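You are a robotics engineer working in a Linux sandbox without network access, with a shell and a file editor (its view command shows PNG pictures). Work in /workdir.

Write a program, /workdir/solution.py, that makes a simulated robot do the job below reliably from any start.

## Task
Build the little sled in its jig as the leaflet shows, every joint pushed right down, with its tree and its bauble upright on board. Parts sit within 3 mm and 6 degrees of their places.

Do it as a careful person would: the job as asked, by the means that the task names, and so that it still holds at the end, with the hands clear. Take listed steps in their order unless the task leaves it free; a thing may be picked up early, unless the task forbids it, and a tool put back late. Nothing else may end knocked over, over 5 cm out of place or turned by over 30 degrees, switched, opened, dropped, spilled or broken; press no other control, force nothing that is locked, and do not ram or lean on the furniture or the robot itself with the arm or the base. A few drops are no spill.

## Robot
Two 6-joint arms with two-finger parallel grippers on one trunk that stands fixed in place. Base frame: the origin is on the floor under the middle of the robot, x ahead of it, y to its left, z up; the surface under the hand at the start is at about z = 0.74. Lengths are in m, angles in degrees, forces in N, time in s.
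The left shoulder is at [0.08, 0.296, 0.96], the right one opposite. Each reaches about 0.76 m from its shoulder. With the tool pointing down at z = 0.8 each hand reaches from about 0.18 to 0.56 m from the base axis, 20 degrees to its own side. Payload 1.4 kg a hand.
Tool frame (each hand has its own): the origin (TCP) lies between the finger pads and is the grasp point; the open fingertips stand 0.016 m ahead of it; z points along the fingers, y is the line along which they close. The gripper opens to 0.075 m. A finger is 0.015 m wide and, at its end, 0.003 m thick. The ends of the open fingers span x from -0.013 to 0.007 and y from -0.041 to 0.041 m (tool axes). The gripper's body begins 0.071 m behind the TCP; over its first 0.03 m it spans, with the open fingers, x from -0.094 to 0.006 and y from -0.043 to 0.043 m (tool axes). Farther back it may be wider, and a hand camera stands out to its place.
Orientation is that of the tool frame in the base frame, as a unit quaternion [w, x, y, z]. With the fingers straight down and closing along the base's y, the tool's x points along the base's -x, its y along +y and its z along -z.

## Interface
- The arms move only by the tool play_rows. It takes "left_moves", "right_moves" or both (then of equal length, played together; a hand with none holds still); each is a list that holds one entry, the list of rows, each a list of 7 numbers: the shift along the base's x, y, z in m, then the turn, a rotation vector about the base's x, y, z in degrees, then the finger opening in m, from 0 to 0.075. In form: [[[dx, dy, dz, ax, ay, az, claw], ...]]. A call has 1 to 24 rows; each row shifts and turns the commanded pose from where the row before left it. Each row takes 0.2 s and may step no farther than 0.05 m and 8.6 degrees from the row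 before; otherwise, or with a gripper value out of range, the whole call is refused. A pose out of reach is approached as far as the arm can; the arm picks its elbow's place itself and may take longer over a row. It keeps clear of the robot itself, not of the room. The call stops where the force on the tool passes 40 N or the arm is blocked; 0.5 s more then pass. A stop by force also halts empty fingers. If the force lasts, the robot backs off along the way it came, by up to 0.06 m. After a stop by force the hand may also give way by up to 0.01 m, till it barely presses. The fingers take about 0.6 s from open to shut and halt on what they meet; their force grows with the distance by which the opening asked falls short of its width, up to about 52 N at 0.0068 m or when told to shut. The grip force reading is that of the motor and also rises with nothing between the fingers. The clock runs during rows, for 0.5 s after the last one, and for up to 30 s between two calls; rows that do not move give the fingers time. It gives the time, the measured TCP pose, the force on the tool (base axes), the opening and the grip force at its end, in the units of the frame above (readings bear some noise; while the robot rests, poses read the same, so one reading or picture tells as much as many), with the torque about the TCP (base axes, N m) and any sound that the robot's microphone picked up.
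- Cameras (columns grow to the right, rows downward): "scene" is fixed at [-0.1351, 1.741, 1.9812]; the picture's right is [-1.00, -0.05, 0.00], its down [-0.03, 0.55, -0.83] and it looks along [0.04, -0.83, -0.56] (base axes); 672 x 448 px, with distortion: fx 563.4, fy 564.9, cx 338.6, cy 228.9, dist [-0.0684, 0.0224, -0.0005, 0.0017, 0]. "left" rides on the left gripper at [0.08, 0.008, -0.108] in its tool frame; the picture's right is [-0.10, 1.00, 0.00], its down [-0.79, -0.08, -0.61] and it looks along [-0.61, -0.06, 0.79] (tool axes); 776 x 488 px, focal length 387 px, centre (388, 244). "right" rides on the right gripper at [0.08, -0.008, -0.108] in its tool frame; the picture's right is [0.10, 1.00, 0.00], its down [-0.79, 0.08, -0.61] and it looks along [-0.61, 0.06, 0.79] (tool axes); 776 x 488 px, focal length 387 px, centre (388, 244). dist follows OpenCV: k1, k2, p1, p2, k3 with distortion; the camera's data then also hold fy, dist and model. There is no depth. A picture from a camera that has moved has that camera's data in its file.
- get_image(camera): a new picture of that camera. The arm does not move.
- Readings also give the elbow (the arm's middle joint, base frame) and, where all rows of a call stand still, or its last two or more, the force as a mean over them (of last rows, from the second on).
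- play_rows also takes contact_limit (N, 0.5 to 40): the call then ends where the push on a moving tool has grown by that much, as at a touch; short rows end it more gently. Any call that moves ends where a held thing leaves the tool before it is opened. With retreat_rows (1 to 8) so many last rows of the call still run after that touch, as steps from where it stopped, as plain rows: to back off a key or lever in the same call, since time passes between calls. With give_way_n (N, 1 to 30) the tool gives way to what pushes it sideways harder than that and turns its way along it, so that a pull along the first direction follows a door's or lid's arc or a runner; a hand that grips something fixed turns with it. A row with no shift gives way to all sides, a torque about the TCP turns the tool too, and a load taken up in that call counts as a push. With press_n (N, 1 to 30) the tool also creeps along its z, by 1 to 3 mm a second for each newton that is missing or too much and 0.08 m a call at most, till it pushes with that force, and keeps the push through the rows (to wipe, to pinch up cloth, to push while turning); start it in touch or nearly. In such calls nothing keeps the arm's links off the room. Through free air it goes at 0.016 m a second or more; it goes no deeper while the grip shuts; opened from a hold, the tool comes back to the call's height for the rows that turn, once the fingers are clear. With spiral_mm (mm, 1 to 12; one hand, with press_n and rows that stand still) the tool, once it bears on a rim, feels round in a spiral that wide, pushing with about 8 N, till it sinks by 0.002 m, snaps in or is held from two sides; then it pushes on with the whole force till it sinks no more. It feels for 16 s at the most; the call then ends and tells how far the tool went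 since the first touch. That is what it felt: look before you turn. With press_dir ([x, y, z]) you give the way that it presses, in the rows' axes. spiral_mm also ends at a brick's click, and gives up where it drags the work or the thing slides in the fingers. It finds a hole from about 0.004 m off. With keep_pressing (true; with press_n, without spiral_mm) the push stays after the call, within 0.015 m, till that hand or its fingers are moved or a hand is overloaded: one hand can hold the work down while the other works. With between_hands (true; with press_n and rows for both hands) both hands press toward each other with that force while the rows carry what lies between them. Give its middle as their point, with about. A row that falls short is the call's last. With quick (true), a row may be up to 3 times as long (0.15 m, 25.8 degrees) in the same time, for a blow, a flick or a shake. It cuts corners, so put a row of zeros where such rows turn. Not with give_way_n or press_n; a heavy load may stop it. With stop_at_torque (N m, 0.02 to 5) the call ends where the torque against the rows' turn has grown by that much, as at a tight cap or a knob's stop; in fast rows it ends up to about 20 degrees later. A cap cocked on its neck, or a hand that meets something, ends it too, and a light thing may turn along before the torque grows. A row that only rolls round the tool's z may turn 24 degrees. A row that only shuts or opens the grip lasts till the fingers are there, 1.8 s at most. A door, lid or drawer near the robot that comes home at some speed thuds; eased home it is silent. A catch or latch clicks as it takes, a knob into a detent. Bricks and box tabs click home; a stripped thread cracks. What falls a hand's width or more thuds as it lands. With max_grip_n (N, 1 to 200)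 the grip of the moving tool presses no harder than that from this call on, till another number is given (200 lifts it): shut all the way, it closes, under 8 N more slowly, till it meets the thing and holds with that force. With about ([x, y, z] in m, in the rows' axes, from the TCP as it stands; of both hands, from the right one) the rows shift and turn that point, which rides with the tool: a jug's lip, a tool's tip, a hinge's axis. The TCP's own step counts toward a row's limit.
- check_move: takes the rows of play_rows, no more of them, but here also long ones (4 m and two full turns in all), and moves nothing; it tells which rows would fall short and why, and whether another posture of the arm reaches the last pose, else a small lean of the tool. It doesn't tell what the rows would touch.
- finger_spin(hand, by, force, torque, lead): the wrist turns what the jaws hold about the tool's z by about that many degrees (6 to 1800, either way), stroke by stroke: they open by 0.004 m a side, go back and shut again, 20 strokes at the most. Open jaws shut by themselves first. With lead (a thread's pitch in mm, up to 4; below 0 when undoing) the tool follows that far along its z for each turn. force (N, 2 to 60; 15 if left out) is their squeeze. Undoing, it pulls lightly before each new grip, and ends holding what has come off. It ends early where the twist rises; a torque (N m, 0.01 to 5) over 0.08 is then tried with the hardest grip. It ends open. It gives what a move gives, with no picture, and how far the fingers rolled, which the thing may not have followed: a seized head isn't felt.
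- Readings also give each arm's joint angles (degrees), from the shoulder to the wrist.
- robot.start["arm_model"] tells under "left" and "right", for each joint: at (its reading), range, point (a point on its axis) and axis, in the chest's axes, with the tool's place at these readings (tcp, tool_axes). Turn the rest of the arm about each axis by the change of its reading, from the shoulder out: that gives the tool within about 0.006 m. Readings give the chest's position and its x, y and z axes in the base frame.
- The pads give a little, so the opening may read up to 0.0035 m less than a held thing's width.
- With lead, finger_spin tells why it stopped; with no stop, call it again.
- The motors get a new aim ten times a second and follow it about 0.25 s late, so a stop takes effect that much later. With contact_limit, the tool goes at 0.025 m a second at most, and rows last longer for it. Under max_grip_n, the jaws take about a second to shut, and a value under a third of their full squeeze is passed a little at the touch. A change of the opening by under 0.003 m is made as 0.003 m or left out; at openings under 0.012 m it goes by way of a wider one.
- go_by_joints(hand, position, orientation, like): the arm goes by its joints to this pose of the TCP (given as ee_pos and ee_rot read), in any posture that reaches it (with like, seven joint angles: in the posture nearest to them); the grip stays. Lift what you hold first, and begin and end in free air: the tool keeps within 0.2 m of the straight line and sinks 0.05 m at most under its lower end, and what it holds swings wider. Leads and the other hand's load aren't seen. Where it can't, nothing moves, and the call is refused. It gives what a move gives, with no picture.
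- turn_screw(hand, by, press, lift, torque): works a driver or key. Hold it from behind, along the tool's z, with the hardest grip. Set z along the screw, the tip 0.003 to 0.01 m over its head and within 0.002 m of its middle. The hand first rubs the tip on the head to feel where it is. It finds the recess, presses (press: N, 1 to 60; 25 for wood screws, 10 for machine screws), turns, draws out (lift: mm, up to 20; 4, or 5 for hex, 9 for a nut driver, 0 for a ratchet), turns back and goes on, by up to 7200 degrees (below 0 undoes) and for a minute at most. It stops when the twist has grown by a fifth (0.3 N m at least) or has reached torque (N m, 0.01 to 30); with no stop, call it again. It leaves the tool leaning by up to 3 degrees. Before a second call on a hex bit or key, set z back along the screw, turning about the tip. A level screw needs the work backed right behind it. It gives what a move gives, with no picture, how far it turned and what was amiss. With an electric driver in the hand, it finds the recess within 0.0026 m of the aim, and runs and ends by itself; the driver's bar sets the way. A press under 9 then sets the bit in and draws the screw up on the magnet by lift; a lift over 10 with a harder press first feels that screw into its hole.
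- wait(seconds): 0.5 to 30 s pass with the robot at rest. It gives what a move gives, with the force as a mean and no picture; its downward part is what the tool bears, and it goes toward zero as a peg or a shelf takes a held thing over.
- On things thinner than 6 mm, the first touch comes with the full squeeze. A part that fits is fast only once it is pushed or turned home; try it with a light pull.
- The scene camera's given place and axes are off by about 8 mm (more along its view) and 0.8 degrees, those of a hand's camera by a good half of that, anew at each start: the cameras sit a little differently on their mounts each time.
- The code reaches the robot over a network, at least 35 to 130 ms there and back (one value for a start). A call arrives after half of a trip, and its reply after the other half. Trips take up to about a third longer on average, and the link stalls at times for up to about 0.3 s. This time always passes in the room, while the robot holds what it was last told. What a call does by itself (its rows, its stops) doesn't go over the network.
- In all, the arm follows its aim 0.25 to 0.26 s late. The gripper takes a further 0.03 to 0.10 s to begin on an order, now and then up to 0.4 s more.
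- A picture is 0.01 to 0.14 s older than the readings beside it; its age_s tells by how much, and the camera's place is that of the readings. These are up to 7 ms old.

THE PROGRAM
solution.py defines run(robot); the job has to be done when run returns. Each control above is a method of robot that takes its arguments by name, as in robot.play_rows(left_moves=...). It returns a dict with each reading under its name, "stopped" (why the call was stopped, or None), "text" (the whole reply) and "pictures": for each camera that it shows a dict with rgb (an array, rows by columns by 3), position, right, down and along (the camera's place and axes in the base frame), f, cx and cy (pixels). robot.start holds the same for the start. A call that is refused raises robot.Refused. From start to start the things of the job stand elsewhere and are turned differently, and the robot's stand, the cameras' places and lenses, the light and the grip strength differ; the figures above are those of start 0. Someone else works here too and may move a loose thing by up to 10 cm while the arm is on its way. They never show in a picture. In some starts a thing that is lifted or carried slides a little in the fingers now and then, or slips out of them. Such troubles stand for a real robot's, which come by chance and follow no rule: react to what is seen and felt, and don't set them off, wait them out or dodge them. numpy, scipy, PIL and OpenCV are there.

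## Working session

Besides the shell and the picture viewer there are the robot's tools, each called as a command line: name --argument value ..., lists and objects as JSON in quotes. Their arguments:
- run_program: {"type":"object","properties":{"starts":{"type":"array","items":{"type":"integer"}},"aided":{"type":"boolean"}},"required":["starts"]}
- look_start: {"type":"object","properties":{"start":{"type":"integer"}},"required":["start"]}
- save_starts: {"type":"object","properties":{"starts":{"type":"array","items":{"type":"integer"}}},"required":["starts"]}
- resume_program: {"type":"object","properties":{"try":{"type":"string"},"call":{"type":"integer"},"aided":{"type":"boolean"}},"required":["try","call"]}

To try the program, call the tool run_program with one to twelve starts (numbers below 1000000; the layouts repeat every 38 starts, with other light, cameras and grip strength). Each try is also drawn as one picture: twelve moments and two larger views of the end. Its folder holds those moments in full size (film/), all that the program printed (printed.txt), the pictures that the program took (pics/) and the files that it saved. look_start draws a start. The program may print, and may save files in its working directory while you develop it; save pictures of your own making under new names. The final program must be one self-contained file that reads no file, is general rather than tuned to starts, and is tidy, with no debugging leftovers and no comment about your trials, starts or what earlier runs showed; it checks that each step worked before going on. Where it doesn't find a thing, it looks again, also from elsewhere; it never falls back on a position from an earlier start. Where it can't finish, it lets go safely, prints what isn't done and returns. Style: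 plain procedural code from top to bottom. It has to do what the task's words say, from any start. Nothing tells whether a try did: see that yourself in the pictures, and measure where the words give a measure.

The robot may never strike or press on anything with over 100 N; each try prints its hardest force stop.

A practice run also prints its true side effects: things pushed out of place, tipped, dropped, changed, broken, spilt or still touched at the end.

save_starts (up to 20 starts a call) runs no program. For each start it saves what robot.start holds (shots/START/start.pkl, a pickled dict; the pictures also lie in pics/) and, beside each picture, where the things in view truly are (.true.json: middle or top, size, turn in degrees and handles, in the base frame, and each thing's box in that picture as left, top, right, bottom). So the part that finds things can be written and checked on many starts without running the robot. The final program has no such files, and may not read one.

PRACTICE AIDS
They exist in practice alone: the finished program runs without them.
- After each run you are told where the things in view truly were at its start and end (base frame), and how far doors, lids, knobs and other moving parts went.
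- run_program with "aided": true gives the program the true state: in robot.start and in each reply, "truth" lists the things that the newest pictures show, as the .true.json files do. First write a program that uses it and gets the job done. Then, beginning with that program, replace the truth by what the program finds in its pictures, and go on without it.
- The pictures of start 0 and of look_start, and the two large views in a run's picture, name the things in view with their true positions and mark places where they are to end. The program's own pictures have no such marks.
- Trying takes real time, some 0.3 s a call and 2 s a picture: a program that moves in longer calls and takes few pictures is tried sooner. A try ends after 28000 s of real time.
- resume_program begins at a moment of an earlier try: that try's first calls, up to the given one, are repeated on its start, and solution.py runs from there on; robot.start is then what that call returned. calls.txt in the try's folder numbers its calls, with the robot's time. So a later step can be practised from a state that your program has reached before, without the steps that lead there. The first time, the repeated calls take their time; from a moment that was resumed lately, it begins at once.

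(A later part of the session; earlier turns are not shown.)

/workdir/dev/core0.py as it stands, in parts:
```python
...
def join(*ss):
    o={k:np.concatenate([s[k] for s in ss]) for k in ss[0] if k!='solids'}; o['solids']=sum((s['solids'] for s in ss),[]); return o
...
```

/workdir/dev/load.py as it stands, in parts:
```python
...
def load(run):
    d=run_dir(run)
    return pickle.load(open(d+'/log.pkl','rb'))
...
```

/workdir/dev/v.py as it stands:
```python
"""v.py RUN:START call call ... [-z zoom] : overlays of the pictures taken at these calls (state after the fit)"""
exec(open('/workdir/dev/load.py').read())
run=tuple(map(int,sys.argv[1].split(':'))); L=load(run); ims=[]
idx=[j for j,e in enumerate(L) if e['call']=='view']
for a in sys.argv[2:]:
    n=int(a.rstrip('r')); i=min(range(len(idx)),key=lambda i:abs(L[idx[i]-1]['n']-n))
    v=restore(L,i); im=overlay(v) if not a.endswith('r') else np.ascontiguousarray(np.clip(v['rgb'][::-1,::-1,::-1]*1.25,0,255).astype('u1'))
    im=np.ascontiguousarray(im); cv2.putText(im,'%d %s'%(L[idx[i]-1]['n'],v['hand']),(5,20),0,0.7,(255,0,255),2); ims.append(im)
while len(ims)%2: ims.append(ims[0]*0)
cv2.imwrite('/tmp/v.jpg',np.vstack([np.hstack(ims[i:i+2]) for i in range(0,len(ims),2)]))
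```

```bash
cd /workdir && sed -n 75,215p src/p1_shapes.py; ls runs/053_start124 | head -80 | tr '\n' ' '
```

```text
def norm(v):
    return np.linalg.norm(v, axis=-1)


def unit(v):
    return v / (norm(v)[..., None] + 1e-12)


def heading(v):
    return np.degrees(np.arctan2(v[1], v[0]))


def spread(shift, angle, lift=None, tilt=None):
    """Standard deviations of a pose, from millimetres and degrees."""
    lift, tilt = shift if lift is None else lift, angle if tilt is None else tilt
    return np.array([shift * MM, shift * MM, lift * MM, tilt, tilt, angle]) + 1e-7


# ---------------------------------------------------------------- shapes
# A shape holds points on its edges, each with the edge's direction, the normals and finishes of
# its two faces and its kind, and a list of solids for occlusion and clearance.

BOARD, BOARD_SIDE, PLY, BURNT, RED, BLUE, YARN, GOLD, BLACK, PAPER = range(10)
TONE = np.array([0.7, 0.4, 0.55, 0.25, 0.55, 0.2, 0.55, 0.55, 0.2, 0.9])
RIDGE, GROOVE, SMOOTH = range(3)
AXES = {"z": np.eye(3), "y": turn(x=90), "x": np.array([[0.0, 0, 1], [1, 0, 0], [0, 1, 0]])}
CELLS_PER_MM = 4


def arc(x, y, radius, start, end, count, radius_y=None):
    a = np.radians(np.linspace(start, end, count))
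    return list(zip(x + radius * np.cos(a), y + (radius_y or radius) * np.sin(a)))


def disc(x, y, radius):
    return arc(x, y, radius, 0, 345, 24)


def rectangle(x, y, length, width, radius=0):
    corners = ((1, 1, 0), (-1, 1, 90), (-1, -1, 180), (1, -1, 270))
    return [point for sx, sy, a in corners
            for point in arc(x + sx * (length / 2 - radius), y + sy * (width / 2 - radius), radius, a, a + 90,
                             5 if radius else 1)]


def edge_rows(start, end, normal_a, normal_b, kind, finish_a, finish_b, step=2.0):
    start, end = np.array(start, float), np.array(end, float)
    count = int(norm(end - start) / step + 0.7)
    return [[*(start + (i + 0.5) / count * (end - start)), *unit(end - start), *normal_a, *normal_b,
             kind, finish_a, finish_b] for i in range(count)]


def make_shape(rows, solids=(), axis="z"):
    rows, A = np.array(rows).reshape(-1, 15), AXES[axis]
    return {"point": rows[:, :3] @ A.T * MM, "along": rows[:, 3:6] @ A.T, "a": rows[:, 6:9] @ A.T,
            "b": rows[:, 9:12] @ A.T, "kind": rows[:, 12].astype(int), "finish": rows[:, 13:].astype(int),
            "solids": list(solids)}


def solid(rings, low, high, axis="z"):
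    """An extruded outline with holes, as a map of the signed distance to that outline."""
    rings = [np.array(ring, float) for ring in rings]
    corner, far = rings[0].min(0) - 1, rings[0].max(0) + 1
    mask = np.zeros(((far - corner)[::-1] * CELLS_PER_MM + 2).astype(int), np.uint8)
    cv2.fillPoly(mask, [np.round((ring - corner) * CELLS_PER_MM * 16).astype(np.int32) for ring in rings], 1, shift=4)
    depth = cv2.distanceTransform(1 - mask, cv2.DIST_L2, 5) - cv2.distanceTransform(mask, cv2.DIST_L2, 5)
    return {"T": pose(R=AXES[axis]), "low": np.r_[corner, low] * MM, "high": np.r_[far, high] * MM,
            "depth": depth * (MM / CELLS_PER_MM)}


def prism(outline, low, high, axis, face, side, holes=(), ends=(0, 1), walls=True, filled=True):
    rows = []
    for index, ring in enumerate([outline, *holes]):
        P = np.array(ring, float)
        if (cv2.contourArea(P.astype(np.float32), True) > 0) == (index > 0):
            P = P[::-1]
        Q = np.roll(P, -1, 0)
        along = np.c_[unit(Q - P), np.zeros(len(P))]
        out = np.cross(along, UP)
        for i in range(len(P)):
            for end in ends:
                z = (low, high)[end]
                rows += edge_rows([*P[i], z], [*Q[i], z], UP * (2 * end - 1), out[i], RIDGE, face, side)
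            if walls:
                kind = SMOOTH if along[i] @ along[i - 1] > 0.85 else RIDGE if out[i - 1] @ along[i] < 0 else GROOVE
                rows += edge_rows([*P[i], low], [*P[i], high], out[i - 1], out[i], kind, side, side)
    return make_shape(rows, [solid([outline, *holes], low, high, axis)] if filled else [], axis)


def cone(low, high, radius_low, radius_high, finish, ends=(0, 1), slices=1):
    rows, ring = [], np.c_[arc(0, 0, 1, 0, 350, 36), np.zeros(36)]
    out = unit(unit(ring + np.roll(ring, -1, 0)) + UP * (radius_low - radius_high) / (high - low))
    rims = ring * radius_low + UP * low, ring * radius_high + UP * high
    for i in range(36):
        rows += edge_rows(rims[0][i], rims[1][i], out[i - 1], out[i], SMOOTH, finish, finish)
        for end in ends:
            rows += edge_rows(rims[end][i], rims[end][(i + 1) % 36], UP * (2 * end - 1), out[i], RIDGE, finish, finish,
                              step=1.5)
    z = np.linspace(low, high, slices + 1)
    radii = np.interp((z[1:] + z[:-1]) / 2, (low, high), (radius_low, radius_high))
    return make_shape(rows, [solid([disc(0, 0, r)], z[i], z[i + 1]) for i, r in enumerate(radii)])


def joined(*shapes):
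    shape = {key: np.concatenate([s[key] for s in shapes]) for key in shapes[0] if key != "solids"}
    return {**shape, "solids": [body for s in shapes for body in s["solids"]]}


def board(outline, height, holes=()):
    return joined(prism(outline, 0, height, "z", BOARD, BOARD_SIDE, holes, ends=(1,), walls=False),
                  prism(outline, 0, height, "z", BOARD_SIDE, PLY, ends=(0,), walls=False, filled=False))


def notch(middle, mouth, bottom):
    lip = mouth + 2.1 * np.sign(bottom - mouth)
    return [(middle + 6.2, mouth), (middle + 4.15, lip), (middle + 4.15, bottom),
            (middle - 4.15, bottom), (middle - 4.15, lip), (middle - 6.2, mouth)]


POST, BACK_POST, FORK, GAUGE, PEG = 52.5, 89.5, -115.5, 40.0, 42.0
TREE_HOLE, BAUBLE_HOLE, BALL = -28.0, 20.0, 22.5
FEET = [(55, 0), *notch(GAUGE, 0, 10), *notch(-GAUGE, 0, 10), (-55, 0)]


def runner_shape():
    outline = [(BACK_POST + 12.6, 0)]
    for x in (BACK_POST, POST, -POST):
        outline += [(x + 12.6, 12), (x + 12.6, 50), *notch(x, 50, 40), (x - 12.6, 50), (x - 16, 12)]
    outline += arc(-65.5, 56, 44, -99, -166.5, 8)[:-1] + arc(FORK, 56, 12.5, -55, 70, 8)
    outline += [(FORK + 4.25, 52), (FORK - 4.25, 52)] + arc(FORK, 56, 12.5, 110, 245, 8)
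    return prism(outline + arc(-65.5, 56, 56, -168, -90, 11)[1:], -4, 4, "y", PLY, BURNT)


def bearer_shape():
    pegs = [joined(prism(rectangle(0, y, 8, 8), 22, 29.5, "z", PLY, PLY, ends=()),
                   prism(rectangle(0, y, 5.5, 5.5), 29.5, 32, "z", PLY, PLY, ends=(1,), walls=False))
            for y in (-PEG, 0, PEG)]
    return joined(prism(FEET + [(-55, 22), (55, 22)], -4, 4, "x", PLY, BURNT), *pegs)


backrest_end.jpg backrest_in.jpg backrest_over.jpg bearer_1_end.jpg bearer_1_in.jpg bearer_1_over.jpg bearer_2_end.jpg bearer_2_in.jpg bearer_2_over.jpg calls.txt film film.png log.pkl narrow_slat_1_end.jpg narrow_slat_1_in.jpg narrow_slat_1_over.jpg narrow_slat_2_end.jpg narrow_slat_2_in.jpg narrow_slat_2_over.jpg notes.txt pics printed.txt runner_1_end.jpg runner_1_in.jpg runner_1_over.jpg runner_2_end.jpg runner_2_in.jpg runner_2_over.jpg sled_8_0.jpg sled_8_1.jpg sled_8_2.jpg sled_9_0.jpg sled_9_1.jpg sled_9_2.jpg solution.py tow_bar_end.jpg tow_bar_in.jpg tow_bar_over.jpg wide_slat_end.jpg wide_slat_in.jpg wide_slat_over.jpg 
```

```bash
cd /workdir && sed -n 215,262p src/p1_shapes.py; cat > /tmp/a.py <<'E'
import pickle,sys
run,a,b=sys.argv[1],int(sys.argv[2]),int(sys.argv[3])
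L=pickle.load(open('runs/%s/log.pkl'%run,'rb'))
last=None
for e in L:
    if e.get('n') and a<=e['n']<=b:
        t=e['r'].get('truth')
        if t:
            s=' '.join('%s(%d %d %d|%s)'%(x['name'].split()[-1][:2]+x['name'][0],*[round(1000*v) for v in x['centre']],x.get('tilt')) for x in sorted((t['things'] if isinstance(t,dict) else t),key=lambda x:(x['name'],round(x['centre'][1]*30),x['centre'][0])) if x['name'] in('sled runner','cross bearer','backrest'))
            if s!=last: print(e['n'],s)
            last=s
E
python3 /tmp/a.py 053_start124 610 770; python3 dev/v.py 53:124 690 689 735 734
```

```text
def slat_shape(width, finish, holes=()):
    holes = [rectangle(-POST, 0, 8.3, 8.3), rectangle(POST, 0, 8.3, 8.3), *holes]
    return prism(rectangle(0, 0, 155, width, 4.4), 0, 6, "z", finish, BURNT, holes)


def tow_bar_shape():
    ends = [joined(prism(disc(0, 0, 3.9), *sorted((s * 34, s * 46)), "y", PLY, PLY, ends=()),
                   prism(rectangle(0, 0, 15.8, 15.8), *sorted((s * 46, s * 58)), "y", RED, RED)) for s in (-1, 1)]
    return joined(prism(disc(0, 0, 6.6), -33.7, 33.7, "y", RED, RED), *ends)


def bauble_shape():
    """The origin is the middle of the ball. Its outline depends on the view and is added later; the rim
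    mirrors the room, so the ball looks a little smaller than it is."""
    shape = cone(21.5, 30, 6.3, 6.3, GOLD, ends=(1,))
    for z in np.arange(-BALL, BALL, 5):
        shape["solids"].append(solid([disc(0, 0, np.sqrt(BALL ** 2 - (z + 2.5) ** 2) - 0.8)], z, z + 5))
    shape["solids"].append(solid([disc(0, 0, 1.5)], 30, 41))
    return {**shape, "ball": 0.965 * BALL * MM}


def jig_shape():
    slots = [rectangle(3.8, y, 197.2, 8.2) for y in (-GAUGE, GAUGE)]
    arrow = [(-86, 0), (-66, -17.5), (-66, -6), (-50, -6), (-50, 6), (-66, 6), (-66, 17.5)]
    return joined(board(rectangle(-3, 0, 246.1, 136.2, 5), 16, slots),
                  prism(arrow, 16, 16.1, "z", BURNT, BOARD, ends=(1,), walls=False, filled=False))


def rack_shape():
    slots = [rectangle(x, 42, 9.4, 111.8) for x in (65, -15, -85)] + [rectangle(6.5, y, 197.5, 9.4) for y in (-85, -40)]
    return board(rectangle(0, 0, 241, 211, 5), 11, slots)


def slat_rest_shape():
    rails = [prism(rectangle(x, 0, 8, 170), 4, 13, "z", BOARD, BOARD_SIDE, ends=(1,)) for x in (-39, 39)]
    return joined(board(rectangle(0, 0, 130, 170), 4), *rails)


def leaflet_shape():
    """The leaflet leans back on its stand; the origin is the middle of its foot."""
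    corners, face = [(0, -210, 4), (0, 210, 4), (150, 210, 265), (150, -210, 265)], unit(np.array([-261.0, 0, 150]))
    rows = [row for a, b in zip(corners, corners[1:] + corners[:1])
            for row in edge_rows(a, b, face, unit(np.cross(np.subtract(b, a), face)), RIDGE, PAPER, PAPER, 8)]
    return make_shape(rows, [solid([[(-2, 0), (150, 265), (190, 0)]], -210, 210, "y")])


def make_shapes():
610 bab(560 80 837|1) bec(418 79 794|2) bec(523 79 794|0) rus(457 39 782|1) rus(457 119 782|2)
611 bab(559 80 834|1) bec(418 79 794|2) bec(523 79 794|0) rus(457 39 782|1) rus(457 119 782|2)
616 bab(560 80 834|1) bec(418 79 794|2) bec(523 79 794|0) rus(457 39 782|1) rus(457 119 782|2)
619 bab(560 80 834|0) bec(418 79 794|2) bec(523 79 794|0) rus(457 39 782|1) rus(457 119 782|2)
622 bab(559 80 834|0) bec(417 79 794|2) bec(522 79 794|0) rus(457 39 782|1) rus(457 119 782|2)
625 bab(559 80 834|0) bec(417 79 794|2) bec(522 79 794|0) rus(457 40 782|0) rus(457 119 782|2)
628 bab(559 80 833|0) bec(417 79 794|2) bec(522 79 794|0) rus(457 39 782|1) rus(457 119 782|2)
631 bab(559 81 826|0) bec(417 81 796|3) bec(522 81 796|2) rus(457 41 782|3) rus(457 121 782|1)
632 bab(559 81 826|0) bec(417 81 796|3) bec(522 81 796|3) rus(457 41 782|3) rus(457 121 782|1)
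634 bab(559 81 826|0) bec(417 82 796|4) bec(522 82 796|3) rus(457 41 782|3) rus(457 121 782|1)
637 bab(559 81 825|0) bec(417 82 796|4) bec(522 82 796|3) rus(457 41 782|3) rus(457 121 782|1)
640 bab(559 82 825|1) bec(417 82 797|4) bec(522 82 796|3) rus(457 41 782|3) rus(457 121 782|2)
641 bab(559 82 825|1) bec(417 82 797|4) bec(522 82 797|3) rus(457 41 782|3) rus(457 121 782|2)
643 bab(559 83 820|0) bec(417 85 799|7) bec(522 85 799|7) rus(457 43 782|6) rus(457 123 782|5)
649 bab(559 82 818|0) bec(417 83 797|5) bec(522 83 797|4) rus(457 42 782|3) rus(457 121 782|3)
661 bab(559 81 818|0) bec(417 82 797|5) bec(522 82 797|4) rus(457 41 782|3) rus(457 121 782|2)
662 bab(559 81 819|0) bec(417 82 797|5) bec(522 82 797|4) rus(457 41 782|3) rus(457 121 782|2)
664 bab(559 81 818|0) bec(417 82 797|5) bec(522 82 797|4) rus(457 41 782|3) rus(457 121 782|2)
670 bab(559 81 818|0) bec(417 82 797|4) bec(522 82 797|4) rus(457 41 782|3) rus(457 121 782|2)
676 bab(559 81 818|0) bec(417 82 797|5) bec(522 82 797|4) rus(457 41 782|3) rus(456 121 782|2)
702 bab(559 81 819|0) bec(417 82 797|4) bec(522 82 797|4) rus(457 41 782|3) rus(456 121 782|2)
703 bab(559 81 819|1) bec(417 82 797|4) bec(522 82 797|4) rus(457 41 782|3) rus(456 121 782|2)
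706 bab(559 79 820|2) bec(417 81 796|3) bec(522 81 795|1) rus(457 40 782|1) rus(457 120 782|0)
709 bab(559 79 820|2) bec(417 80 796|3) bec(522 80 795|1) rus(457 40 782|1) rus(457 120 782|1)
712 bab(559 79 820|2) bec(417 80 796|2) bec(522 80 795|1) rus(457 40 782|1) rus(457 120 782|1)
713 bab(559 79 820|2) bec(417 80 795|2) bec(522 80 795|1) rus(457 40 782|1) rus(457 120 782|1)
715 bab(559 78 820|3) bec(417 80 795|2) bec(522 80 794|1) rus(457 40 782|0) rus(457 120 782|1)
718 bab(559 78 820|3) bec(417 80 794|2) bec(522 80 794|1) rus(457 40 782|0) rus(457 119 782|2)
721 bab(559 78 820|3) bec(417 80 795|2) bec(522 80 794|0) rus(457 40 782|0) rus(457 119 782|1)
724 bab(559 78 820|3) bec(417 80 795|2) bec(522 80 795|1) rus(457 40 782|0) rus(457 119 782|1)
753 bab(559 78 820|3) bec(417 80 795|2) bec(522 80 795|1) rus(457 40 782|0) rus(457 120 782|1)
756 bab(559 79 820|2) bec(417 81 795|3) bec(522 81 795|2) rus(457 40 782|1) rus(457 120 782|0)
759 bab(559 80 819|1) bec(417 81 796|3) bec(522 81 796|2) rus(457 41 782|2) rus(457 121 782|1)
762 bab(559 82 818|0) bec(417 82 797|5) bec(522 82 797|4) rus(457 42 782|3) rus(457 121 782|2)
765 bab(559 82 818|0) bec(417 83 797|5) bec(522 82 797|4) rus(457 42 782|3) rus(457 121 782|2)
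```

View /tmp/v.jpg

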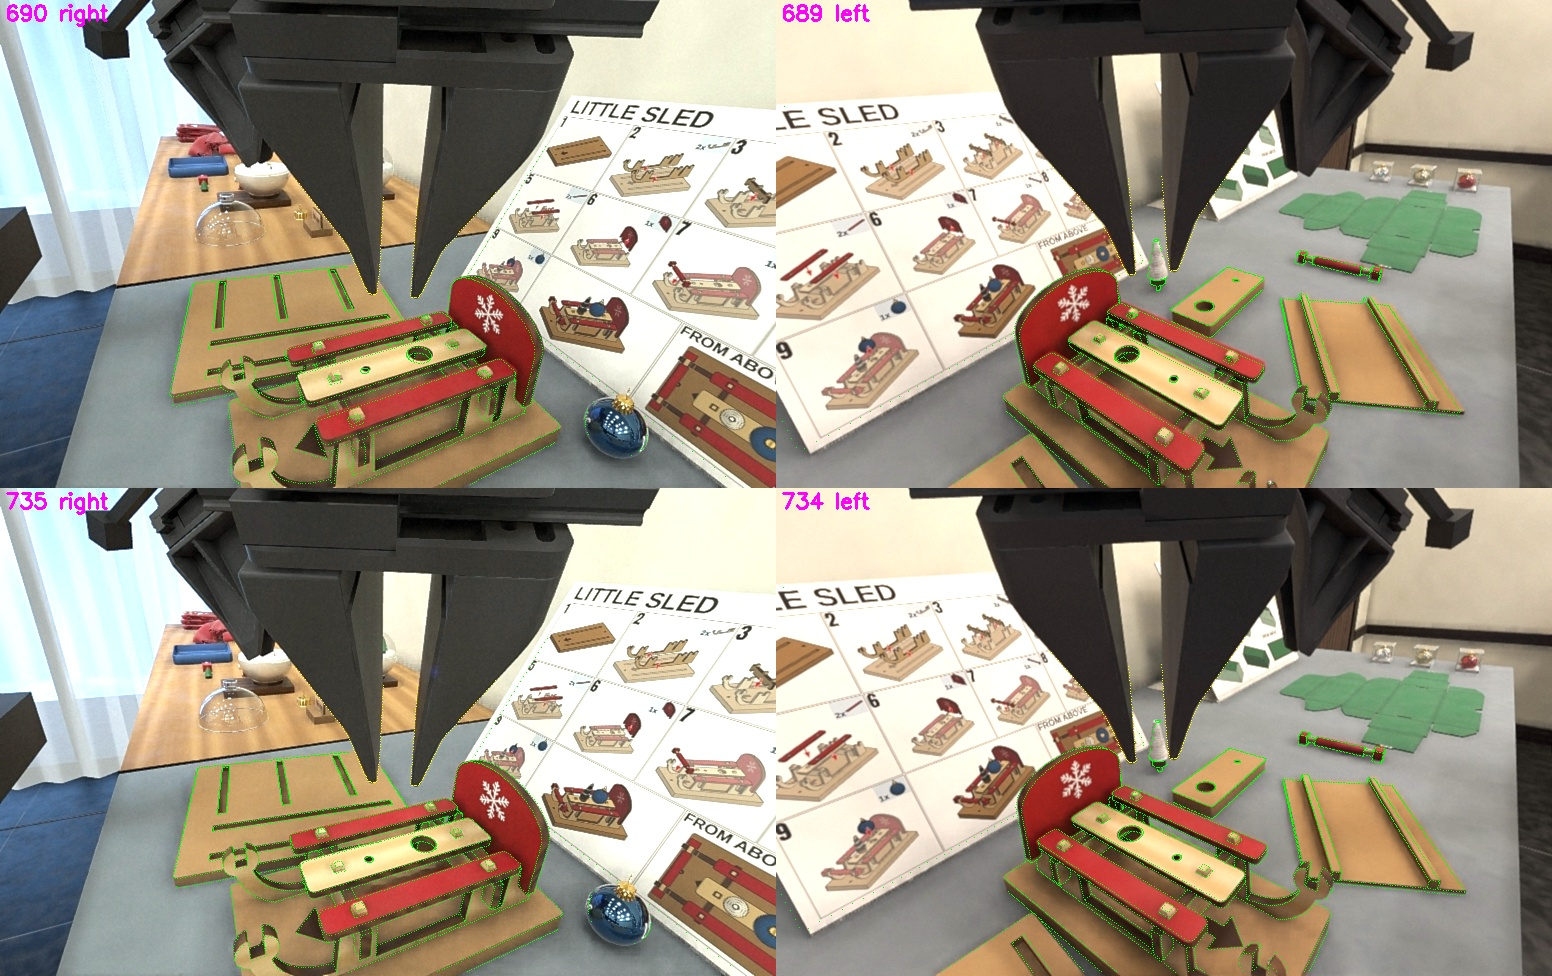

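```bash
cd /workdir && cat > dev/t82.py <<'E'
import sys,glob,re
# after each part: signed rolls of runners, bearers, deck, backrest (mine) and true heights / y
for d in sorted(sum((glob.glob('/workdir/runs/%03d_*'%int(r)) for r in sys.argv[1:]),[])):
    try: L=[l.rstrip() for l in open(d+'/notes.txt')]
    except OSError: continue
    out=[];seen=set()
    for i,l in enumerate(L):
        w=l.split()
        if len(w)>1 and w[1]=='sled':
            P=re.findall(r'(\w\w)\((.*?)\|',l); n=len(P)
            if n in seen or n not in(3,4,5,8,11): continue
            seen.add(n)
            v={k:[float(x) for x in s.split()] for k,s in P}
            rs=[v[k][3] for k,_ in P[:2]]
            t=L[i+1] if i+1<len(L) and ' true ' in L[i+1] else ''
            T=re.findall(r'(\w\w)\((\S+) (\S+) (\S+)\|(\w+)\)',t)
            out.append('%d: r%+.0f%+.0f '%(n,*rs)+' '.join('%s%+.0f/%s'%(k[1],float(z),a) for k,x,y,z,a in T if k in('br','bt')))
    print(d[-12:].ljust(13),' | '.join(out))
E
python3 dev/t82.py 49 50 51 53
```

```text
/049_start38  
/049_start40  3: r-1-0  | 4: r-3-3  | 5: r-2-2  | 8: r-2-2 
/049_start41  3: r-0+0  | 4: r+2+3  | 5: r+0+2  | 8: r+1+2  | 11: r+1+1 
/049_start43  3: r-0+3  | 4: r+2+2  | 5: r+1+2 
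/049_start46  3: r+0-0 
/049_start48  3: r+2+2 
/049_start49  3: r-0+0  | 4: r+3+3  | 5: r+3+3  | 8: r-1+0  | 11: r+2+2 
/049_start69  3: r+0+0  | 4: r+1+2  | 5: r+0+1  | 8: r-1-0  | 11: r-1+0 
/050_start77  
/050_start85  
/050_start88  
/050_start89  
/050_start91  
/050_start93  
051_start114  3: r-1-0 r+0/0 | 4: r+1+2 r+0/0 r+2/3 | 5: r-0+1 r+0/1 r+0/0 | 8: r-1+0 r+1/3 r+0/1 t+4/8
051_start121  3: r+0+1 r+0/1 | 4: r-1-0 r+0/1 r+1/1 | 5: r-1+0 r+0/0 r+0/1 | 8: r-1-0 r+1/1 r+1/2 t+4/8 | 11: r-1-0 r+0/2 r+0/2 t-0/2
051_start123  3: r+1+2 r+0/1 | 4: r+3+3 r+1/1 r+0/1 | 5: r+3+3 r+0/0 r+0/1 | 8: r+3+3 r+0/1 r+1/1 t+10/4 | 11: r+3+3 r+0/1 r+0/3 t+10/4
051_start124  3: r+3+4 r+10/1 | 4: r+3+4 r+1/0 r+10/5
051_start126  3: r-0-4 r+14/6 | 4: r+5-0 r+10/10 r+19/12 | 5: r+4+0 r+9/12 r+9/12 | 8: r+4+2  | 11: r+2-1 
051_start128  3: r-1-0 r+0/1 | 4: r-0+0 r+1/2 r+0/1 | 5: r+0+1 r+1/1 r+0/1 | 8: r-2-0 r+3/3 r+3/0 t+14/18
051_start150  3: r-1-0 r+0/0 | 4: r+2+3 r+3/1 r+2/3 | 5: r+1+2 r+1/1 r+0/1 | 8: r-1-0 r+3/5 r+0/0 t+5/12 | 11: r+1+2 r+1/3 r+0/0 t+6/12
053_start114  3: r-2+0 r+0/0 | 4: r+1+2 r+0/0 r+1/2 | 5: r+0+2 r+0/0 r+0/2 | 8: r-2-0 r+2/3 r+0/1 t-0/1 | 11: r-1-0 r+1/3 r+0/1 t-0/1
053_start121  3: r-1+0 r+0/1 | 4: r-1-0 r+1/1 r+0/1 | 5: r-1-0 r+0/1 r+0/0 | 8: r-1-0 r+0/3 r+0/0 t-0/2 | 11: r-1-1 r+0/2 r+0/0 t-0/1
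053_start123  3: r+0+1 r+0/0 | 4: r+3+3 r+0/1 r+0/1
053_start124  3: r+0+2 r+0/0 | 4: r+1+2 r+0/1 r+0/0 | 5: r+1+2 r+0/1 r+0/0 | 8: r-3-2 r+3/5 r+3/4 t-0/0
053_start126  3: r-0+0 r+0/1 | 4: r+0+1 r+0/0 r+0/1 | 5: r-0+0 r+1/1 r+0/1 | 8: r-1-0 r+1/3 r+0/1 t-0/3 | 11: r-1+0 r+0/2 r+0/1 t-0/3
053_start150  3: r+0-0 r+0/1 | 4: r+4+5 r+8/0 r+3/4 | 5: r+2+3 r+1/1 r+0/0 | 8: r-2-1 r+4/6 r+0/1 t-0/2 | 11: r+1+2 r+1/2 r+0/1 t+2/3
```

```bash
cd /workdir && cat > /tmp/b.py <<'E'
import pickle,sys,glob,re,collections
for d in sorted(glob.glob('runs/053_*')):
    L=pickle.load(open(d+'/log.pkl','rb'))
    c=[]
    keys=collections.Counter()
    for e in L:
        if e.get('n'):
            keys.update(e['r'].keys())
            m=re.findall(r'.*(?:sound|click|thud|heard).*',e['r'].get('text',''))
            if m: c.append((e['n'],m[0][:60]))
    print(d,c[:20])
print(keys)
print([e for e in L if e.get('n')==300 or e.get('n')==301][0]['r']['text'][:900])
E
python3 /tmp/b.py; for s in 114 150; do python3 dev/n.py 53 $s 124 420 200 | grep "drive\|straight\|plan\|true" | cut -c1-150 | head -64; done
```

```text
runs/053_start114 []
runs/053_start121 []
runs/053_start123 []
runs/053_start124 []
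runs/053_start126 []
runs/053_start150 []
Counter({'stopped': 1610, 'text': 1610, 'truth': 1610, 'taken': 828, 'time_s': 782, 'left_ee_pos': 782, 'left_ee_rot': 782, 'left_contact_force': 782, 'left_torque': 782, 'left_width': 782, 'left_finger_force': 782, 'left_joint angles': 782, 'left_elbow': 782, 'right_ee_pos': 782, 'right_ee_rot': 782, 'right_contact_force': 782, 'right_torque': 782, 'right_width': 782, 'right_finger_force': 782, 'right_joint angles': 782, 'right_elbow': 782, 'chest position': 782, 'chest axes': 782, "left joints allow a turn about the tool's z of": 627, "right joints allow a turn about the tool's z of": 155, 'left_mean force': 126, 'right_mean force': 126})
time_s: 300.0
left_ee_pos: [0.4663, 0.1332, 0.8058]
left_ee_rot: [0.013, 0.718, 0.693, -0.058]
left_contact_force: [-0.8, 0.3, -1.0]
left_torque: [-0.03, -0.01, 0.0]
left_width: 0.0193
left_finger_force: 0.0
left_joint angles: [25.1, 49.7, 0.0, 72.8, 58.4, 83.3, -67.0]
left_elbow: [0.2611, 0.206, 1.131]
right_ee_pos: [0.3566, -0.0897, 0.9947]
right_ee_rot: [0.251, -0.507, 0.808, 0.165]
right_contact_force: [0.7, -0.5, 0.2]
right_torque: [-0.02, -0.04, 0.01]
right_width: 0.012
right_finger_force: 0.1
right_joint angles: [29.8, 1.1, 0.0, 103.4, 45.7, 70.5, -29.2]
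right_elbow: [0.082, -0.287, 1.2241]
left joints allow a turn about the tool's z of: [50.0, -190.0]
chest position: [-0.0, 0.0, 0.96]
chest axes: [[1.0, 0.0, 0.0], [0.0, 1.0, 0.0], [0.0, 0.0, 1.0]]
124 true rr(-0.1 0.0 0.4|0) rr(-0.1 -0.0 0.4|0)
124 bearer 1 plan ('left', True, '8.2', '8') [52.5 2.6 62.7 -11.8 11.8 89.4]
158 drive [0.0 0.0 0.0] 1 [-2.4 0.8 16.7] [-0.1 0.1 0.0] [-0.2 -0.1 -1.1] [0.1 0.0 -0.4] 0.89
161 drive [0.2 -0.1 -2.0] 1 [-2.1 2.8 14.9] [0.5 0.3 0.1] [0.1 -0.0 -4.0] [0.0 0.1 -3.1] 0.89
164 drive [0.3 -0.1 -2.0] 1 [-2.2 2.8 14.9] [0.5 0.3 0.1] [0.1 -0.0 -3.9] [-0.0 0.1 -3.1] 0.89
167 drive [0.5 -0.2 -3.5] 1 [-2.2 2.9 14.9] [0.3 0.3 0.2] [0.1 -0.0 -4.0] [-0.0 0.1 -3.1] 0.89
170 drive [0.8 -0.3 -5.2] 3 [-2.1 2.9 14.8] [0.4 0.8 0.1] [0.0 -0.0 -4.0] [0.0 0.1 -3.1] 0.89
173 drive [1.1 -0.4 -7.1] 3 [-2.1 2.9 14.6] [0.3 0.7 0.1] [0.0 -0.0 -4.0] [-0.0 0.1 -3.2] 0.88
176 drive [1.4 -0.4 -9.3] 3 [-1.6 2.9 11.7] [0.2 0.8 0.2] [0.1 0.0 -4.1] [0.0 0.1 -3.4] 0.85
179 drive [0.8 -0.3 -9.3] 1 [-1.4 2.9 10.0] [0.3 0.6 0.3] [0.1 -0.0 -4.0] [0.0 0.1 -3.5] 0.84
182 drive [0.3 -0.3 -9.3] 1 [-1.4 2.9 9.7] [0.1 0.8 0.2] [0.1 -0.0 -4.1] [0.0 0.1 -3.5] 0.84
185 drive [0.1 -0.3 -11.8] 3 [-0.7 2.8 3.5] [-1.5 1.0 0.7] [-0.1 -0.0 -4.1] [-0.7 0.1 -3.5] 0.84
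188 drive [0.9 -2.0 -11.8] 1 [-0.5 2.4 1.0] [-1.1 0.7 0.5] [-0.1 -0.0 -4.0] [-0.8 0.2 -3.4] 0.82
191 drive [1.1 -1.8 -11.8] 1 [-0.5 2.4 0.7] [-0.8 0.5 0.5] [-0.1 -0.0 -3.9] [-0.7 0.2 -3.4] 0.82
194 drive [1.4 -1.7 -14.6] 3 [-0.4 1.7 0.2] [-0.0 0.4 0.3] [-0.1 -0.1 -3.0] [-0.6 0.1 -2.3] 0.83
197 drive [1.7 -1.2 -17.9] 3 [-0.4 1.4 0.1] [-0.0 0.2 0.2] [-0.0 -0.0 -2.6] [-0.6 0.1 -1.8] 0.83
200 drive [1.9 -1.0 -21.6] 3 [-0.3 1.3 0.1] [0.1 0.1 0.2] [0.0 -0.1 -2.5] [-0.5 0.1 -1.5] 0.82
203 drive [2.1 -1.0 -25.8] 3 [-0.1 0.5 -0.0] [-0.1 0.5 0.1] [0.1 -0.1 -1.5] [-0.3 0.1 -0.3] 0.84
206 drive [1.8 -0.4 -28.0] 1 [0.0 0.5 -0.1] [-0.1 0.4 0.1] [0.1 -0.1 -1.5] [-0.2 0.1 -0.1] 0.84
209 straighten 0 [-0.1 0.5 0.1] [-0.2 0.2 0.1] [0.1 -0.0 -1.5] [-0.1 0.1 -0.1] 0.82
217 true rr(-0.1 0.0 0.4|0) rr(-0.1 1.0 0.4|1) br(-0.5 1.0 0.0|0)
217 bearer 2 plan ('left', True, '1.0', '8') [-52.5 0.5 59.0 -3.9 -3.9 -89.9]
243 drive [0.0 0.0 0.0] 1 [-0.9 1.0 17.6] [0.0 -0.0 0.2] [-0.0 0.1 -1.4] [-0.4 0.0 -0.2] [-0.3 0.4 0.1] 0.88
246 drive [0.2 -0.1 -2.0] 1 [-0.9 0.3 15.8] [-0.1 -0.0 0.2] [-0.1 0.1 -1.0] [-0.4 0.0 -0.0] [-0.4 0.2 0.3] 0.90
249 drive [0.3 -0.0 -2.0] 1 [-0.9 0.2 15.7] [-0.1 0.0 0.2] [-0.1 0.1 -0.9] [-0.4 0.0 0.0] [-0.4 0.2 0.3] 0.89
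252 drive [0.5 -0.0 -3.5] 1 [-0.6 -0.2 15.2] [-0.2 -0.1 0.2] [-0.1 0.0 -0.4] [-0.1 -0.1 0.6] [-0.3 -0.3 0.4] 0.90
255 drive [0.7 0.0 -5.2] 3 [-0.5 -0.9 14.4] [-0.1 -0.0 0.4] [-0.1 -0.0 0.2] [0.0 -0.1 1.6] [-0.1 -0.7 0.7] 0.88
258 drive [0.8 0.2 -7.1] 3 [-0.4 -1.1 14.0] [-0.2 -0.1 0.4] [-0.1 -0.0 0.5] [-0.0 -0.2 1.9] [-0.0 -1.1 0.8] 0.89
261 drive [1.0 0.2 -9.3] 3 [0.2 -1.9 10.7] [-0.3 -0.1 0.0] [-0.1 0.1 1.8] [0.1 -0.2 1.5] [0.1 -2.0 1.2] 0.89
264 drive [0.1 0.4 -9.3] 1 [0.2 -2.7 8.5] [-0.4 -0.2 -0.1] [-0.0 0.2 3.1] [0.4 -0.3 1.2] [0.9 -2.8 1.0] 0.85
267 drive [0.2 0.6 -9.3] 1 [-0.0 -2.8 4.8] [-0.6 0.2 -0.1] [-0.0 0.2 4.3] [0.2 -0.3 1.6] [1.9 -3.2 0.8] 0.84
270 drive [0.4 2.0 -9.3] 1 [-0.0 -3.0 4.4] [-0.5 0.1 -0.1] [-0.0 0.2 4.6] [0.2 -0.3 2.0] [1.8 -3.6 0.7] 0.84
273 drive [0.6 2.1 -11.8] 3 [0.1 -3.2 3.0] [-0.4 0.1 -0.2] [0.0 0.3 5.2] [0.4 -0.2 1.7] [1.8 -3.3 0.5] 0.82
276 drive [0.5 2.1 -11.8] 1 [0.1 -3.2 2.8] [-0.2 0.0 -0.2] [0.0 0.3 5.3] [0.5 -0.2 1.3] [1.8 -3.4 0.3] 0.81
279 drive [0.6 2.1 -14.6] 3 [0.1 -1.4 0.2] [0.2 0.0 -0.1] [-0.0 -0.0 1.9] [0.0 -0.2 2.2] [0.5 -2.2 0.5] 0.83
282 drive [0.6 1.0 -14.6] 1 [0.1 -1.4 0.2] [0.2 -0.1 -0.1] [-0.0 -0.0 1.8] [0.1 -0.2 -0.1] [0.4 -2.0 0.6] 0.82
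285 drive [0.8 1.0 -17.9] 3 [0.1 -1.2 0.1] [0.1 -0.2 -0.1] [-0.0 -0.1 1.6] [0.2 -0.2 -0.2] [0.4 -1.9 0.5] 0.83
288 drive [1.1 0.9 -26.2] 1 [0.1 -1.2 -0.0] [-0.1 -0.1 -0.1] [-0.0 -0.1 1.5] [0.0 -0.3 2.3] [0.3 -1.8 0.4] 0.84
291 straighten 0 [0.1 -1.2 0.3] [-0.0 -0.5 -0.1] [-0.0 0.1 1.6] [0.0 0.0 2.2] [0.5 -1.9 0.6] 0.84
294 straighten 0.657 [0.1 -1.3 0.3] [0.1 -0.3 -0.1] [-0.1 0.0 1.6] [-0.0 -0.0 2.3] [0.5 -1.9 0.6] 0.83
297 straighten 1.43 [0.1 -1.2 0.2] [0.0 -0.3 -0.1] [-0.1 0.0 1.6] [-0.0 -0.1 2.3] [0.4 -1.9 0.5] 0.83
300 straighten 2.31 [0.1 -1.2 0.2] [-0.0 -0.4 -0.0] [-0.1 0.1 1.5] [-0.0 -0.1 2.3] [0.5 -1.8 0.5] 0.83
303 straighten 3.31 [0.1 -1.2 0.1] [0.0 -0.3 -0.1] [-0.1 0.0 1.5] [-0.0 -0.1 2.3] [0.4 -1.8 0.5] 0.83
306 straighten 4.47 [0.1 -1.2 0.1] [0.1 -0.3 -0.0] [-0.1 0.0 1.4] [0.0 -0.1 2.3] [0.4 -1.8 0.4] 0.83
309 straighten 5.78 [0.1 -1.1 0.1] [0.0 -0.2 -0.1] [-0.1 0.0 1.4] [0.0 -0.1 2.3] [0.4 -1.7 0.4] 0.83
312 straighten 7.29 [0.1 -1.0 0.1] [-0.0 -0.4 -0.1] [-0.1 0.0 1.2] [0.0 -0.2 2.2] [0.3 -1.6 0.3] 0.83
320 true rr(-0.1 -1.0 0.4|2) rr(-0.1 -1.0 0.4|1) br(-0.5 -1.0 0.0|0) br(-0.5 -1.0 1.0|2)
320 wide slat plan ('left', True, '2.7', '32') [-4.2 0.0 72.1 -0.0 -25.0 0.0]
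349 drive [0.0 0.0 0.0] 1 [-0.5 -1.2 7.7] [0.1 0.1 -0.4] [-0.1 0.2 1.9] [0.2 -1.0 0.5] [0.2 -0.9 0.5] 0.92
352 drive [0.1 0.3 -2.0] 1 [-0.6 -0.6 6.7] [0.1 0.2 -0.1] [-0.2 0.2 1.7] [0.0 -0.8 0.3] [0.1 -0.8 0.6] 0.93
355 drive [0.3 0.2 -3.5] 1 [-0.8 -1.3 4.0] [-0.1 0.1 -0.1] [-0.2 0.1 2.1] [0.2 -1.1 0.7] [0.1 -1.1 0.2] 0.87
358 drive [0.4 0.6 -3.5] 1 [-0.8 -1.5 3.7] [-0.1 0.3 0.0] [-0.3 0.1 2.4] [0.2 -1.1 0.8] [0.0 -1.2 0.1] 0.87
361 drive [0.6 0.9 -5.2] 1 [-0.7 -1.3 1.6] [-0.2 0.0 -0.0] [-0.4 0.1 2.5] [0.1 -1.1 0.7] [0.0 -1.1 0.1] 0.89
364 drive [0.6 0.8 -5.2] 1 [-0.7 -1.2 1.5] [-0.2 0.1 -0.0] [-0.4 0.1 2.4] [0.1 -1.1 0.6] [0.0 -1.1 0.0] 0.89
367 drive [0.9 0.9 -7.1] 1 [-0.7 -1.0 0.8] [0.1 -0.1 0.1] [-0.4 0.1 2.2] [0.1 -0.9 0.2] [0.0 -1.0 0.2] 0.89
370 drive [1.1 0.7 -9.3] 1 [-0.7 -0.9 0.6] [0.2 -0.0 0.2] [-0.4 0.1 2.2] [-0.0 -0.9 0.2] [-0.0 -1.1 0.3] 0.89
373 drive [1.8 0.7 -15.1] 1 [-0.5 -0.8 0.4] [0.2 -0.0 0.2] [-0.3 0.1 2.1] [0.1 -0.8 0.1] [0.1 -1.0 0.1] 0.89
376 straighten 0 [-0.4 -0.8 0.6] [0.2 -0.0 0.2] [-0.3 0.2 2.1] [0.1 -0.9 0.2] [0.1 -0.9 0.4] 0.90
379 straighten 0.547 [-0.4 -0.8 0.6] [0.2 0.1 0.2] [-0.3 0.2 1.9] [0.1 -0.8 0.2] [0.1 -0.9 0.5] 0.90
382 straighten 1.16 [-0.4 -0.7 0.7] [0.2 0.1 0.1] [-0.2 0.2 1.9] [0.1 -0.8 0.2] [0.1 -0.8 0.5] 0.90
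390 true rr(-0.1 -1.0 0.4|2) rr(-0.1 -0.0 0.4|0) br(-0.5 -1.0 0.0|0) br(-0.5 -1.0 0.0|2) wt(0.0 -1.0 1.0|0)
390 narrow slat 1 plan ('left', True, '2.4', '20') [-2.6 -42.0 72.7 0.0 -15.0 0.0]
124 drive [0.0 0.0 0.0] 1 [-0.8 0.1 0.2] [0.5 -0.1 -0.0] [-0.1 0.1 -0.2] 0.85
127 drive [0.5 -0.1 -5.6] 1 [0.0 -0.1 0.0] [0.6 0.1 -0.0] [-0.1 0.1 -0.1] 0.83
135 true rr(-0.1 0.0 0.4|0) rr(-0.1 -0.0 0.4|0)
135 bearer 1 plan ('left', True, '9.0', '8') [42.2 0.0 77.3 -0.0 -40.0 -0.0]
160 drive [0.0 0.0 0.0] 1 [-2.3 -0.1 16.9] [-0.0 -0.7 -0.1] [-0.1 0.1 0.0] [-0.1 -0.1 -0.1] 0.90
163 drive [0.2 0.0 -2.0] 1 [-2.4 2.8 14.0] [0.8 0.4 0.2] [-0.1 0.3 -3.7] [-0.1 0.1 -3.3] 0.92
166 drive [0.4 -0.1 -2.0] 1 [-2.3 2.8 14.0] [0.9 0.5 0.2] [-0.1 0.2 -3.8] [-0.1 0.1 -3.3] 0.92
169 drive [0.7 -0.2 -3.5] 1 [-2.3 2.9 14.0] [0.9 0.5 0.2] [-0.1 0.2 -3.8] [-0.1 0.1 -3.3] 0.92
172 drive [1.1 -0.3 -5.2] 3 [-1.9 2.9 12.8] [0.8 0.3 0.3] [-0.0 0.2 -3.8] [-0.1 0.1 -3.5] 0.92
175 drive [0.8 -0.2 -5.2] 1 [-1.8 2.8 12.3] [0.8 0.2 0.3] [-0.0 0.2 -3.8] [-0.1 0.1 -3.5] 0.90
178 drive [0.8 -0.3 -7.1] 3 [-1.4 2.8 10.3] [0.7 0.6 0.4] [0.0 0.2 -3.8] [-0.1 0.1 -3.6] 0.90
181 drive [0.3 -0.2 -7.1] 1 [-1.3 2.8 8.6] [0.2 0.7 0.8] [-0.0 0.2 -3.8] [-0.2 0.1 -3.7] 0.88
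184 drive [0.9 -0.2 -7.1] 1 [-1.1 2.7 8.4] [0.1 0.7 0.7] [0.0 0.2 -3.8] [-0.2 0.1 -3.7] 0.87
187 drive [1.4 -0.1 -9.3] 3 [-1.3 -0.5 0.1] [-0.1 0.3 0.2] [-0.9 0.0 0.3] [-0.9 -0.1 0.1] 0.83
190 drive [2.5 0.4 -15.1] 1 [-1.2 -0.4 0.1] [-0.0 0.3 0.2] [-0.8 0.1 0.2] [-0.9 -0.1 -0.1] 0.85
193 straighten 0 [-1.0 -0.5 0.2] [0.0 0.3 0.2] [-0.7 0.1 0.2] [-0.9 -0.1 -0.0] 0.85
201 true rr(-0.1 0.0 0.4|0) rr(-0.1 -0.0 0.4|0) br(-0.5 0.0 0.0|1)
201 bearer 2 plan ('left', True, '1.0', '8') [-52.5 0.5 59.0 -3.9 -3.9 -89.9]
228 drive [0.0 0.0 0.0] 1 [-0.7 -1.0 15.9] [-0.3 -0.1 -0.1] [-0.2 0.1 0.2] [-0.0 -0.1 0.1] [-0.3 -0.3 0.1] 0.84
231 drive [0.2 0.2 -2.0] 1 [-0.7 -0.5 15.4] [0.1 0.1 -0.0] [-0.3 0.0 0.3] [-0.1 -0.0 -0.1] [-0.4 -0.4 0.1] 0.85
234 drive [0.4 0.1 -3.5] 1 [-0.6 -0.8 15.3] [0.0 0.1 -0.1] [-0.2 -0.0 0.7] [-0.1 -0.1 0.2] [-0.3 -0.6 0.3] 0.85
237 drive [0.6 0.2 -5.2] 3 [-0.4 -2.8 12.2] [0.0 0.2 -0.4] [-0.2 0.2 3.5] [-0.0 -0.1 3.9] [0.7 -2.9 0.9] 0.83
240 drive [0.6 0.2 -5.2] 1 [-0.4 -2.8 12.2] [0.0 0.2 -0.4] [-0.2 0.2 3.5] [0.0 -0.2 3.9] [0.6 -2.9 1.4] 0.84
243 drive [0.7 0.2 -7.1] 3 [-0.3 -3.0 11.6] [0.2 0.0 -0.4] [-0.2 0.3 3.7] [0.1 -0.2 4.3] [0.8 -3.2 1.2] 0.84
246 drive [0.7 0.2 -9.3] 3 [-0.3 -3.6 9.8] [0.2 -0.3 -0.5] [-0.2 0.4 4.8] [0.1 -0.4 2.2] [1.2 -4.2 1.0] 0.82
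249 drive [0.7 0.7 -9.3] 1 [-0.3 -3.7 9.8] [0.2 -0.2 -0.5] [-0.2 0.4 4.9] [0.1 -0.4 2.8] [1.2 -4.2 0.9] 0.82
252 drive [0.9 0.6 -11.8] 3 [-0.3 -3.6 9.7] [0.3 -0.1 -0.5] [-0.1 0.3 4.8] [0.1 -0.4 2.7] [1.2 -4.2 1.2] 0.81
255 drive [1.0 0.6 -14.6] 3 [-0.2 -3.5 9.5] [0.3 -0.3 -0.5] [-0.1 0.3 4.8] [0.3 -0.4 2.6] [1.2 -4.2 1.0] 0.81
258 drive [1.1 0.6 -17.9] 3 [-0.1 -3.6 9.3] [0.4 -0.0 -0.6] [-0.1 0.3 4.7] [0.5 -0.5 2.6] [1.2 -4.3 0.9] 0.82
261 drive [0.9 0.6 -21.6] 3 [-0.0 -3.0 8.7] [0.6 -0.3 -0.6] [-0.0 0.2 4.4] [0.6 -0.6 3.1] [0.8 -3.9 0.9] 0.79
264 drive [1.3 0.2 -25.8] 3 [0.1 -2.8 8.1] [0.3 0.1 -0.6] [-0.0 0.1 4.1] [0.6 -0.6 3.7] [1.2 -4.0 0.9] 0.82
267 drive [1.3 -0.0 -28.0] 3 [-0.1 -2.8 7.7] [-0.1 0.1 -0.4] [-0.1 -0.0 3.8] [0.1 -0.3 5.7] [0.3 -3.3 1.9] 0.81
270 drive [1.5 -0.4 -28.0] 3 [-0.1 -2.7 7.7] [-0.1 0.0 -0.3] [-0.0 -0.0 3.8] [0.0 -0.3 5.7] [0.9 -3.8 1.4] 0.81
273 drive [1.5 -0.4 -28.0] 3 [-0.1 -2.7 7.7] [-0.2 -0.1 -0.2] [-0.0 -0.0 3.8] [0.0 -0.3 5.6] [1.2 -3.7 1.2] 0.81
276 straighten 0 [0.0 -2.5 8.2] [-0.1 -0.6 -0.1] [-0.0 0.4 3.9] [0.3 -0.2 0.8] [1.1 -3.5 1.4] 0.82
279 straighten 1 [0.0 -2.7 8.1] [-0.1 -0.2 -0.1] [-0.0 0.3 4.1] [0.1 -0.1 4.2] [0.8 -3.6 1.8] 0.83
282 straighten 2.15 [0.0 -2.7 8.1] [-0.1 -0.2 -0.1] [0.0 0.3 4.1] [0.0 -0.1 5.1] [0.6 -3.5 1.9] 0.84
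285 straighten 3.47 [0.0 -2.6 8.1] [-0.1 -0.2 -0.1] [-0.0 0.2 4.0] [0.0 -0.1 5.3] [0.7 -3.5 1.8] 0.84
288 straighten 4.99 [0.0 -2.6 8.0] [-0.1 -0.2 -0.1] [-0.0 0.2 4.0] [0.0 -0.1 5.3] [0.5 -3.3 2.0] 0.83
291 straighten 6.74 [0.0 -2.6 7.9] [-0.1 -0.3 -0.1] [-0.0 0.2 3.9] [0.0 -0.2 5.3] [0.4 -3.2 2.1] 0.84
294 straighten 8.75 [0.0 -2.6 7.9] [-0.1 -0.3 -0.1] [-0.0 0.2 3.9] [0.1 -0.2 5.3] [0.7 -3.5 1.5] 0.83
297 straighten 11 [0.2 -2.5 8.0] [0.0 -0.2 -0.2] [0.1 0.2 3.9] [0.4 -0.3 5.1] [0.9 -3.5 1.3] 0.83
305 true rr(-0.1 -3.0 0.4|5) rr(-0.1 -2.0 0.4|4) br(-0.5 -3.0 8.0|0) br(0.5 -4.0 3.0|4)
311 true rr(-0.1 -3.0 0.4|5) rr(-0.1 -2.0 0.4|4) br(-0.5 -3.0 8.0|0) br(0.5 -4.0 3.0|4)
328 drive [0.0 0.0 0.0] 1 [-0.1 -3.4 4.1] [1.1 -0.3 -0.1] [-0.0 0.4 3.8] [0.2 -0.1 2.2] [0.8 -3.4 1.8] 0.55
331 drive [0.1 0.7 -2.0] 1 [-0.1 -2.9 5.4] [0.1 -0.5 -0.2] [-0.1 0.6 3.5] [0.1 -0.0 4.5] [0.6 -3.0 2.0] 0.62
334 drive [0.2 1.2 -3.5] 1 [-0.0 -2.9 6.3] [-0.4 -0.3 -0.2] [-0.1 0.4 3.5] [0.1 -0.0 4.7] [0.5 -3.0 2.0] 0.69
337 drive [0.3 1.8 -5.2] 3 [-0.0 -2.8 7.6] [-1.1 -0.3 -0.2] [-0.0 0.3 3.6] [0.1 -0.1 4.7] [0.6 -3.1 1.8] 0.79
340 drive [0.4 -0.0 -7.1] 3 [0.1 -3.3 7.4] [-0.6 0.0 -0.3] [0.0 0.4 4.8] [0.4 -0.3 1.4] [1.2 -3.9 1.2] 0.79
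343 drive [0.4 2.1 -9.3] 3 [0.1 -3.3 7.4] [-0.5 -0.1 -0.3] [-0.0 0.4 4.9] [0.4 -0.3 2.8] [1.1 -4.0 1.1] 0.80
346 drive [0.5 2.1 -11.8] 3 [0.1 -3.4 7.3] [-0.2 0.0 -0.3] [0.0 0.4 5.1] [0.5 -0.5 2.5] [1.0 -4.2 1.0] 0.81
349 drive [0.6 2.1 -14.6] 3 [0.2 -4.0 5.9] [-0.0 -0.1 -0.3] [0.0 0.5 6.3] [0.7 -0.3 2.5] [0.7 -4.7 0.3] 0.80
352 drive [0.5 2.1 -14.6] 1 [0.1 -4.4 4.7] [0.1 -0.2 -0.4] [0.0 0.6 7.4] [0.7 -0.3 2.5] [0.7 -4.7 -0.3] 0.78
355 drive [0.5 2.1 -14.6] 1 [0.2 -4.4 4.7] [0.2 -0.2 -0.4] [0.1 0.6 7.5] [0.8 -0.2 2.3] [0.7 -4.9 -0.3] 0.78
358 drive [0.6 2.1 -17.9] 3 [0.2 -4.4 4.4] [0.2 -0.0 -0.3] [0.2 0.6 7.5] [0.7 -0.2 2.2] [1.0 -4.8 -0.2] 0.78
361 drive [0.7 2.1 -21.6] 3 [0.1 -4.3 4.3] [0.1 -0.4 -0.2] [0.2 0.5 7.3] [0.7 -0.2 2.3] [0.6 -4.9 -0.4] 0.78
364 drive [0.9 2.1 -25.8] 3 [0.2 -4.4 4.0] [0.1 -0.2 -0.1] [0.2 0.4 7.3] [0.7 -0.2 3.3] [1.0 -4.9 0.2] 0.80
367 drive [0.9 2.1 -28.0] 3 [0.2 -4.3 3.7] [-0.0 -0.1 -0.1] [0.1 0.3 7.0] [0.5 -0.3 3.9] [1.4 -4.8 0.8] 0.80
370 drive [0.9 2.1 -28.0] 3 [0.2 -4.1 3.5] [-0.0 -0.2 -0.1] [0.1 0.3 6.6] [0.5 -0.3 3.9] [1.2 -4.8 1.2] 0.78
373 drive [0.9 2.1 -28.0] 3 [0.1 -4.0 3.2] [-0.2 -0.1 -0.0] [0.1 0.2 6.3] [0.2 -0.4 4.3] [1.8 -4.6 1.3] 0.79
376 straighten 0 [0.2 -3.8 3.7] [-0.0 -0.5 -0.1] [0.1 0.6 6.3] [0.5 -0.2 2.2] [1.4 -4.7 1.2] 0.79
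379 straighten 1 [0.2 -3.8 3.8] [-0.0 -0.5 -0.1] [0.1 0.6 6.3] [0.5 -0.1 3.3] [1.3 -4.7 1.3] 0.79
382 straighten 2.15 [0.2 -3.8 3.8] [-0.1 -0.4 -0.1] [0.1 0.6 6.3] [0.5 -0.1 3.1] [1.4 -4.6 1.5] 0.79
385 straighten 3.47 [0.1 -3.8 3.8] [-0.1 -0.5 -0.1] [0.1 0.6 6.3] [0.4 -0.1 4.0] [1.2 -4.7 1.4] 0.79
```

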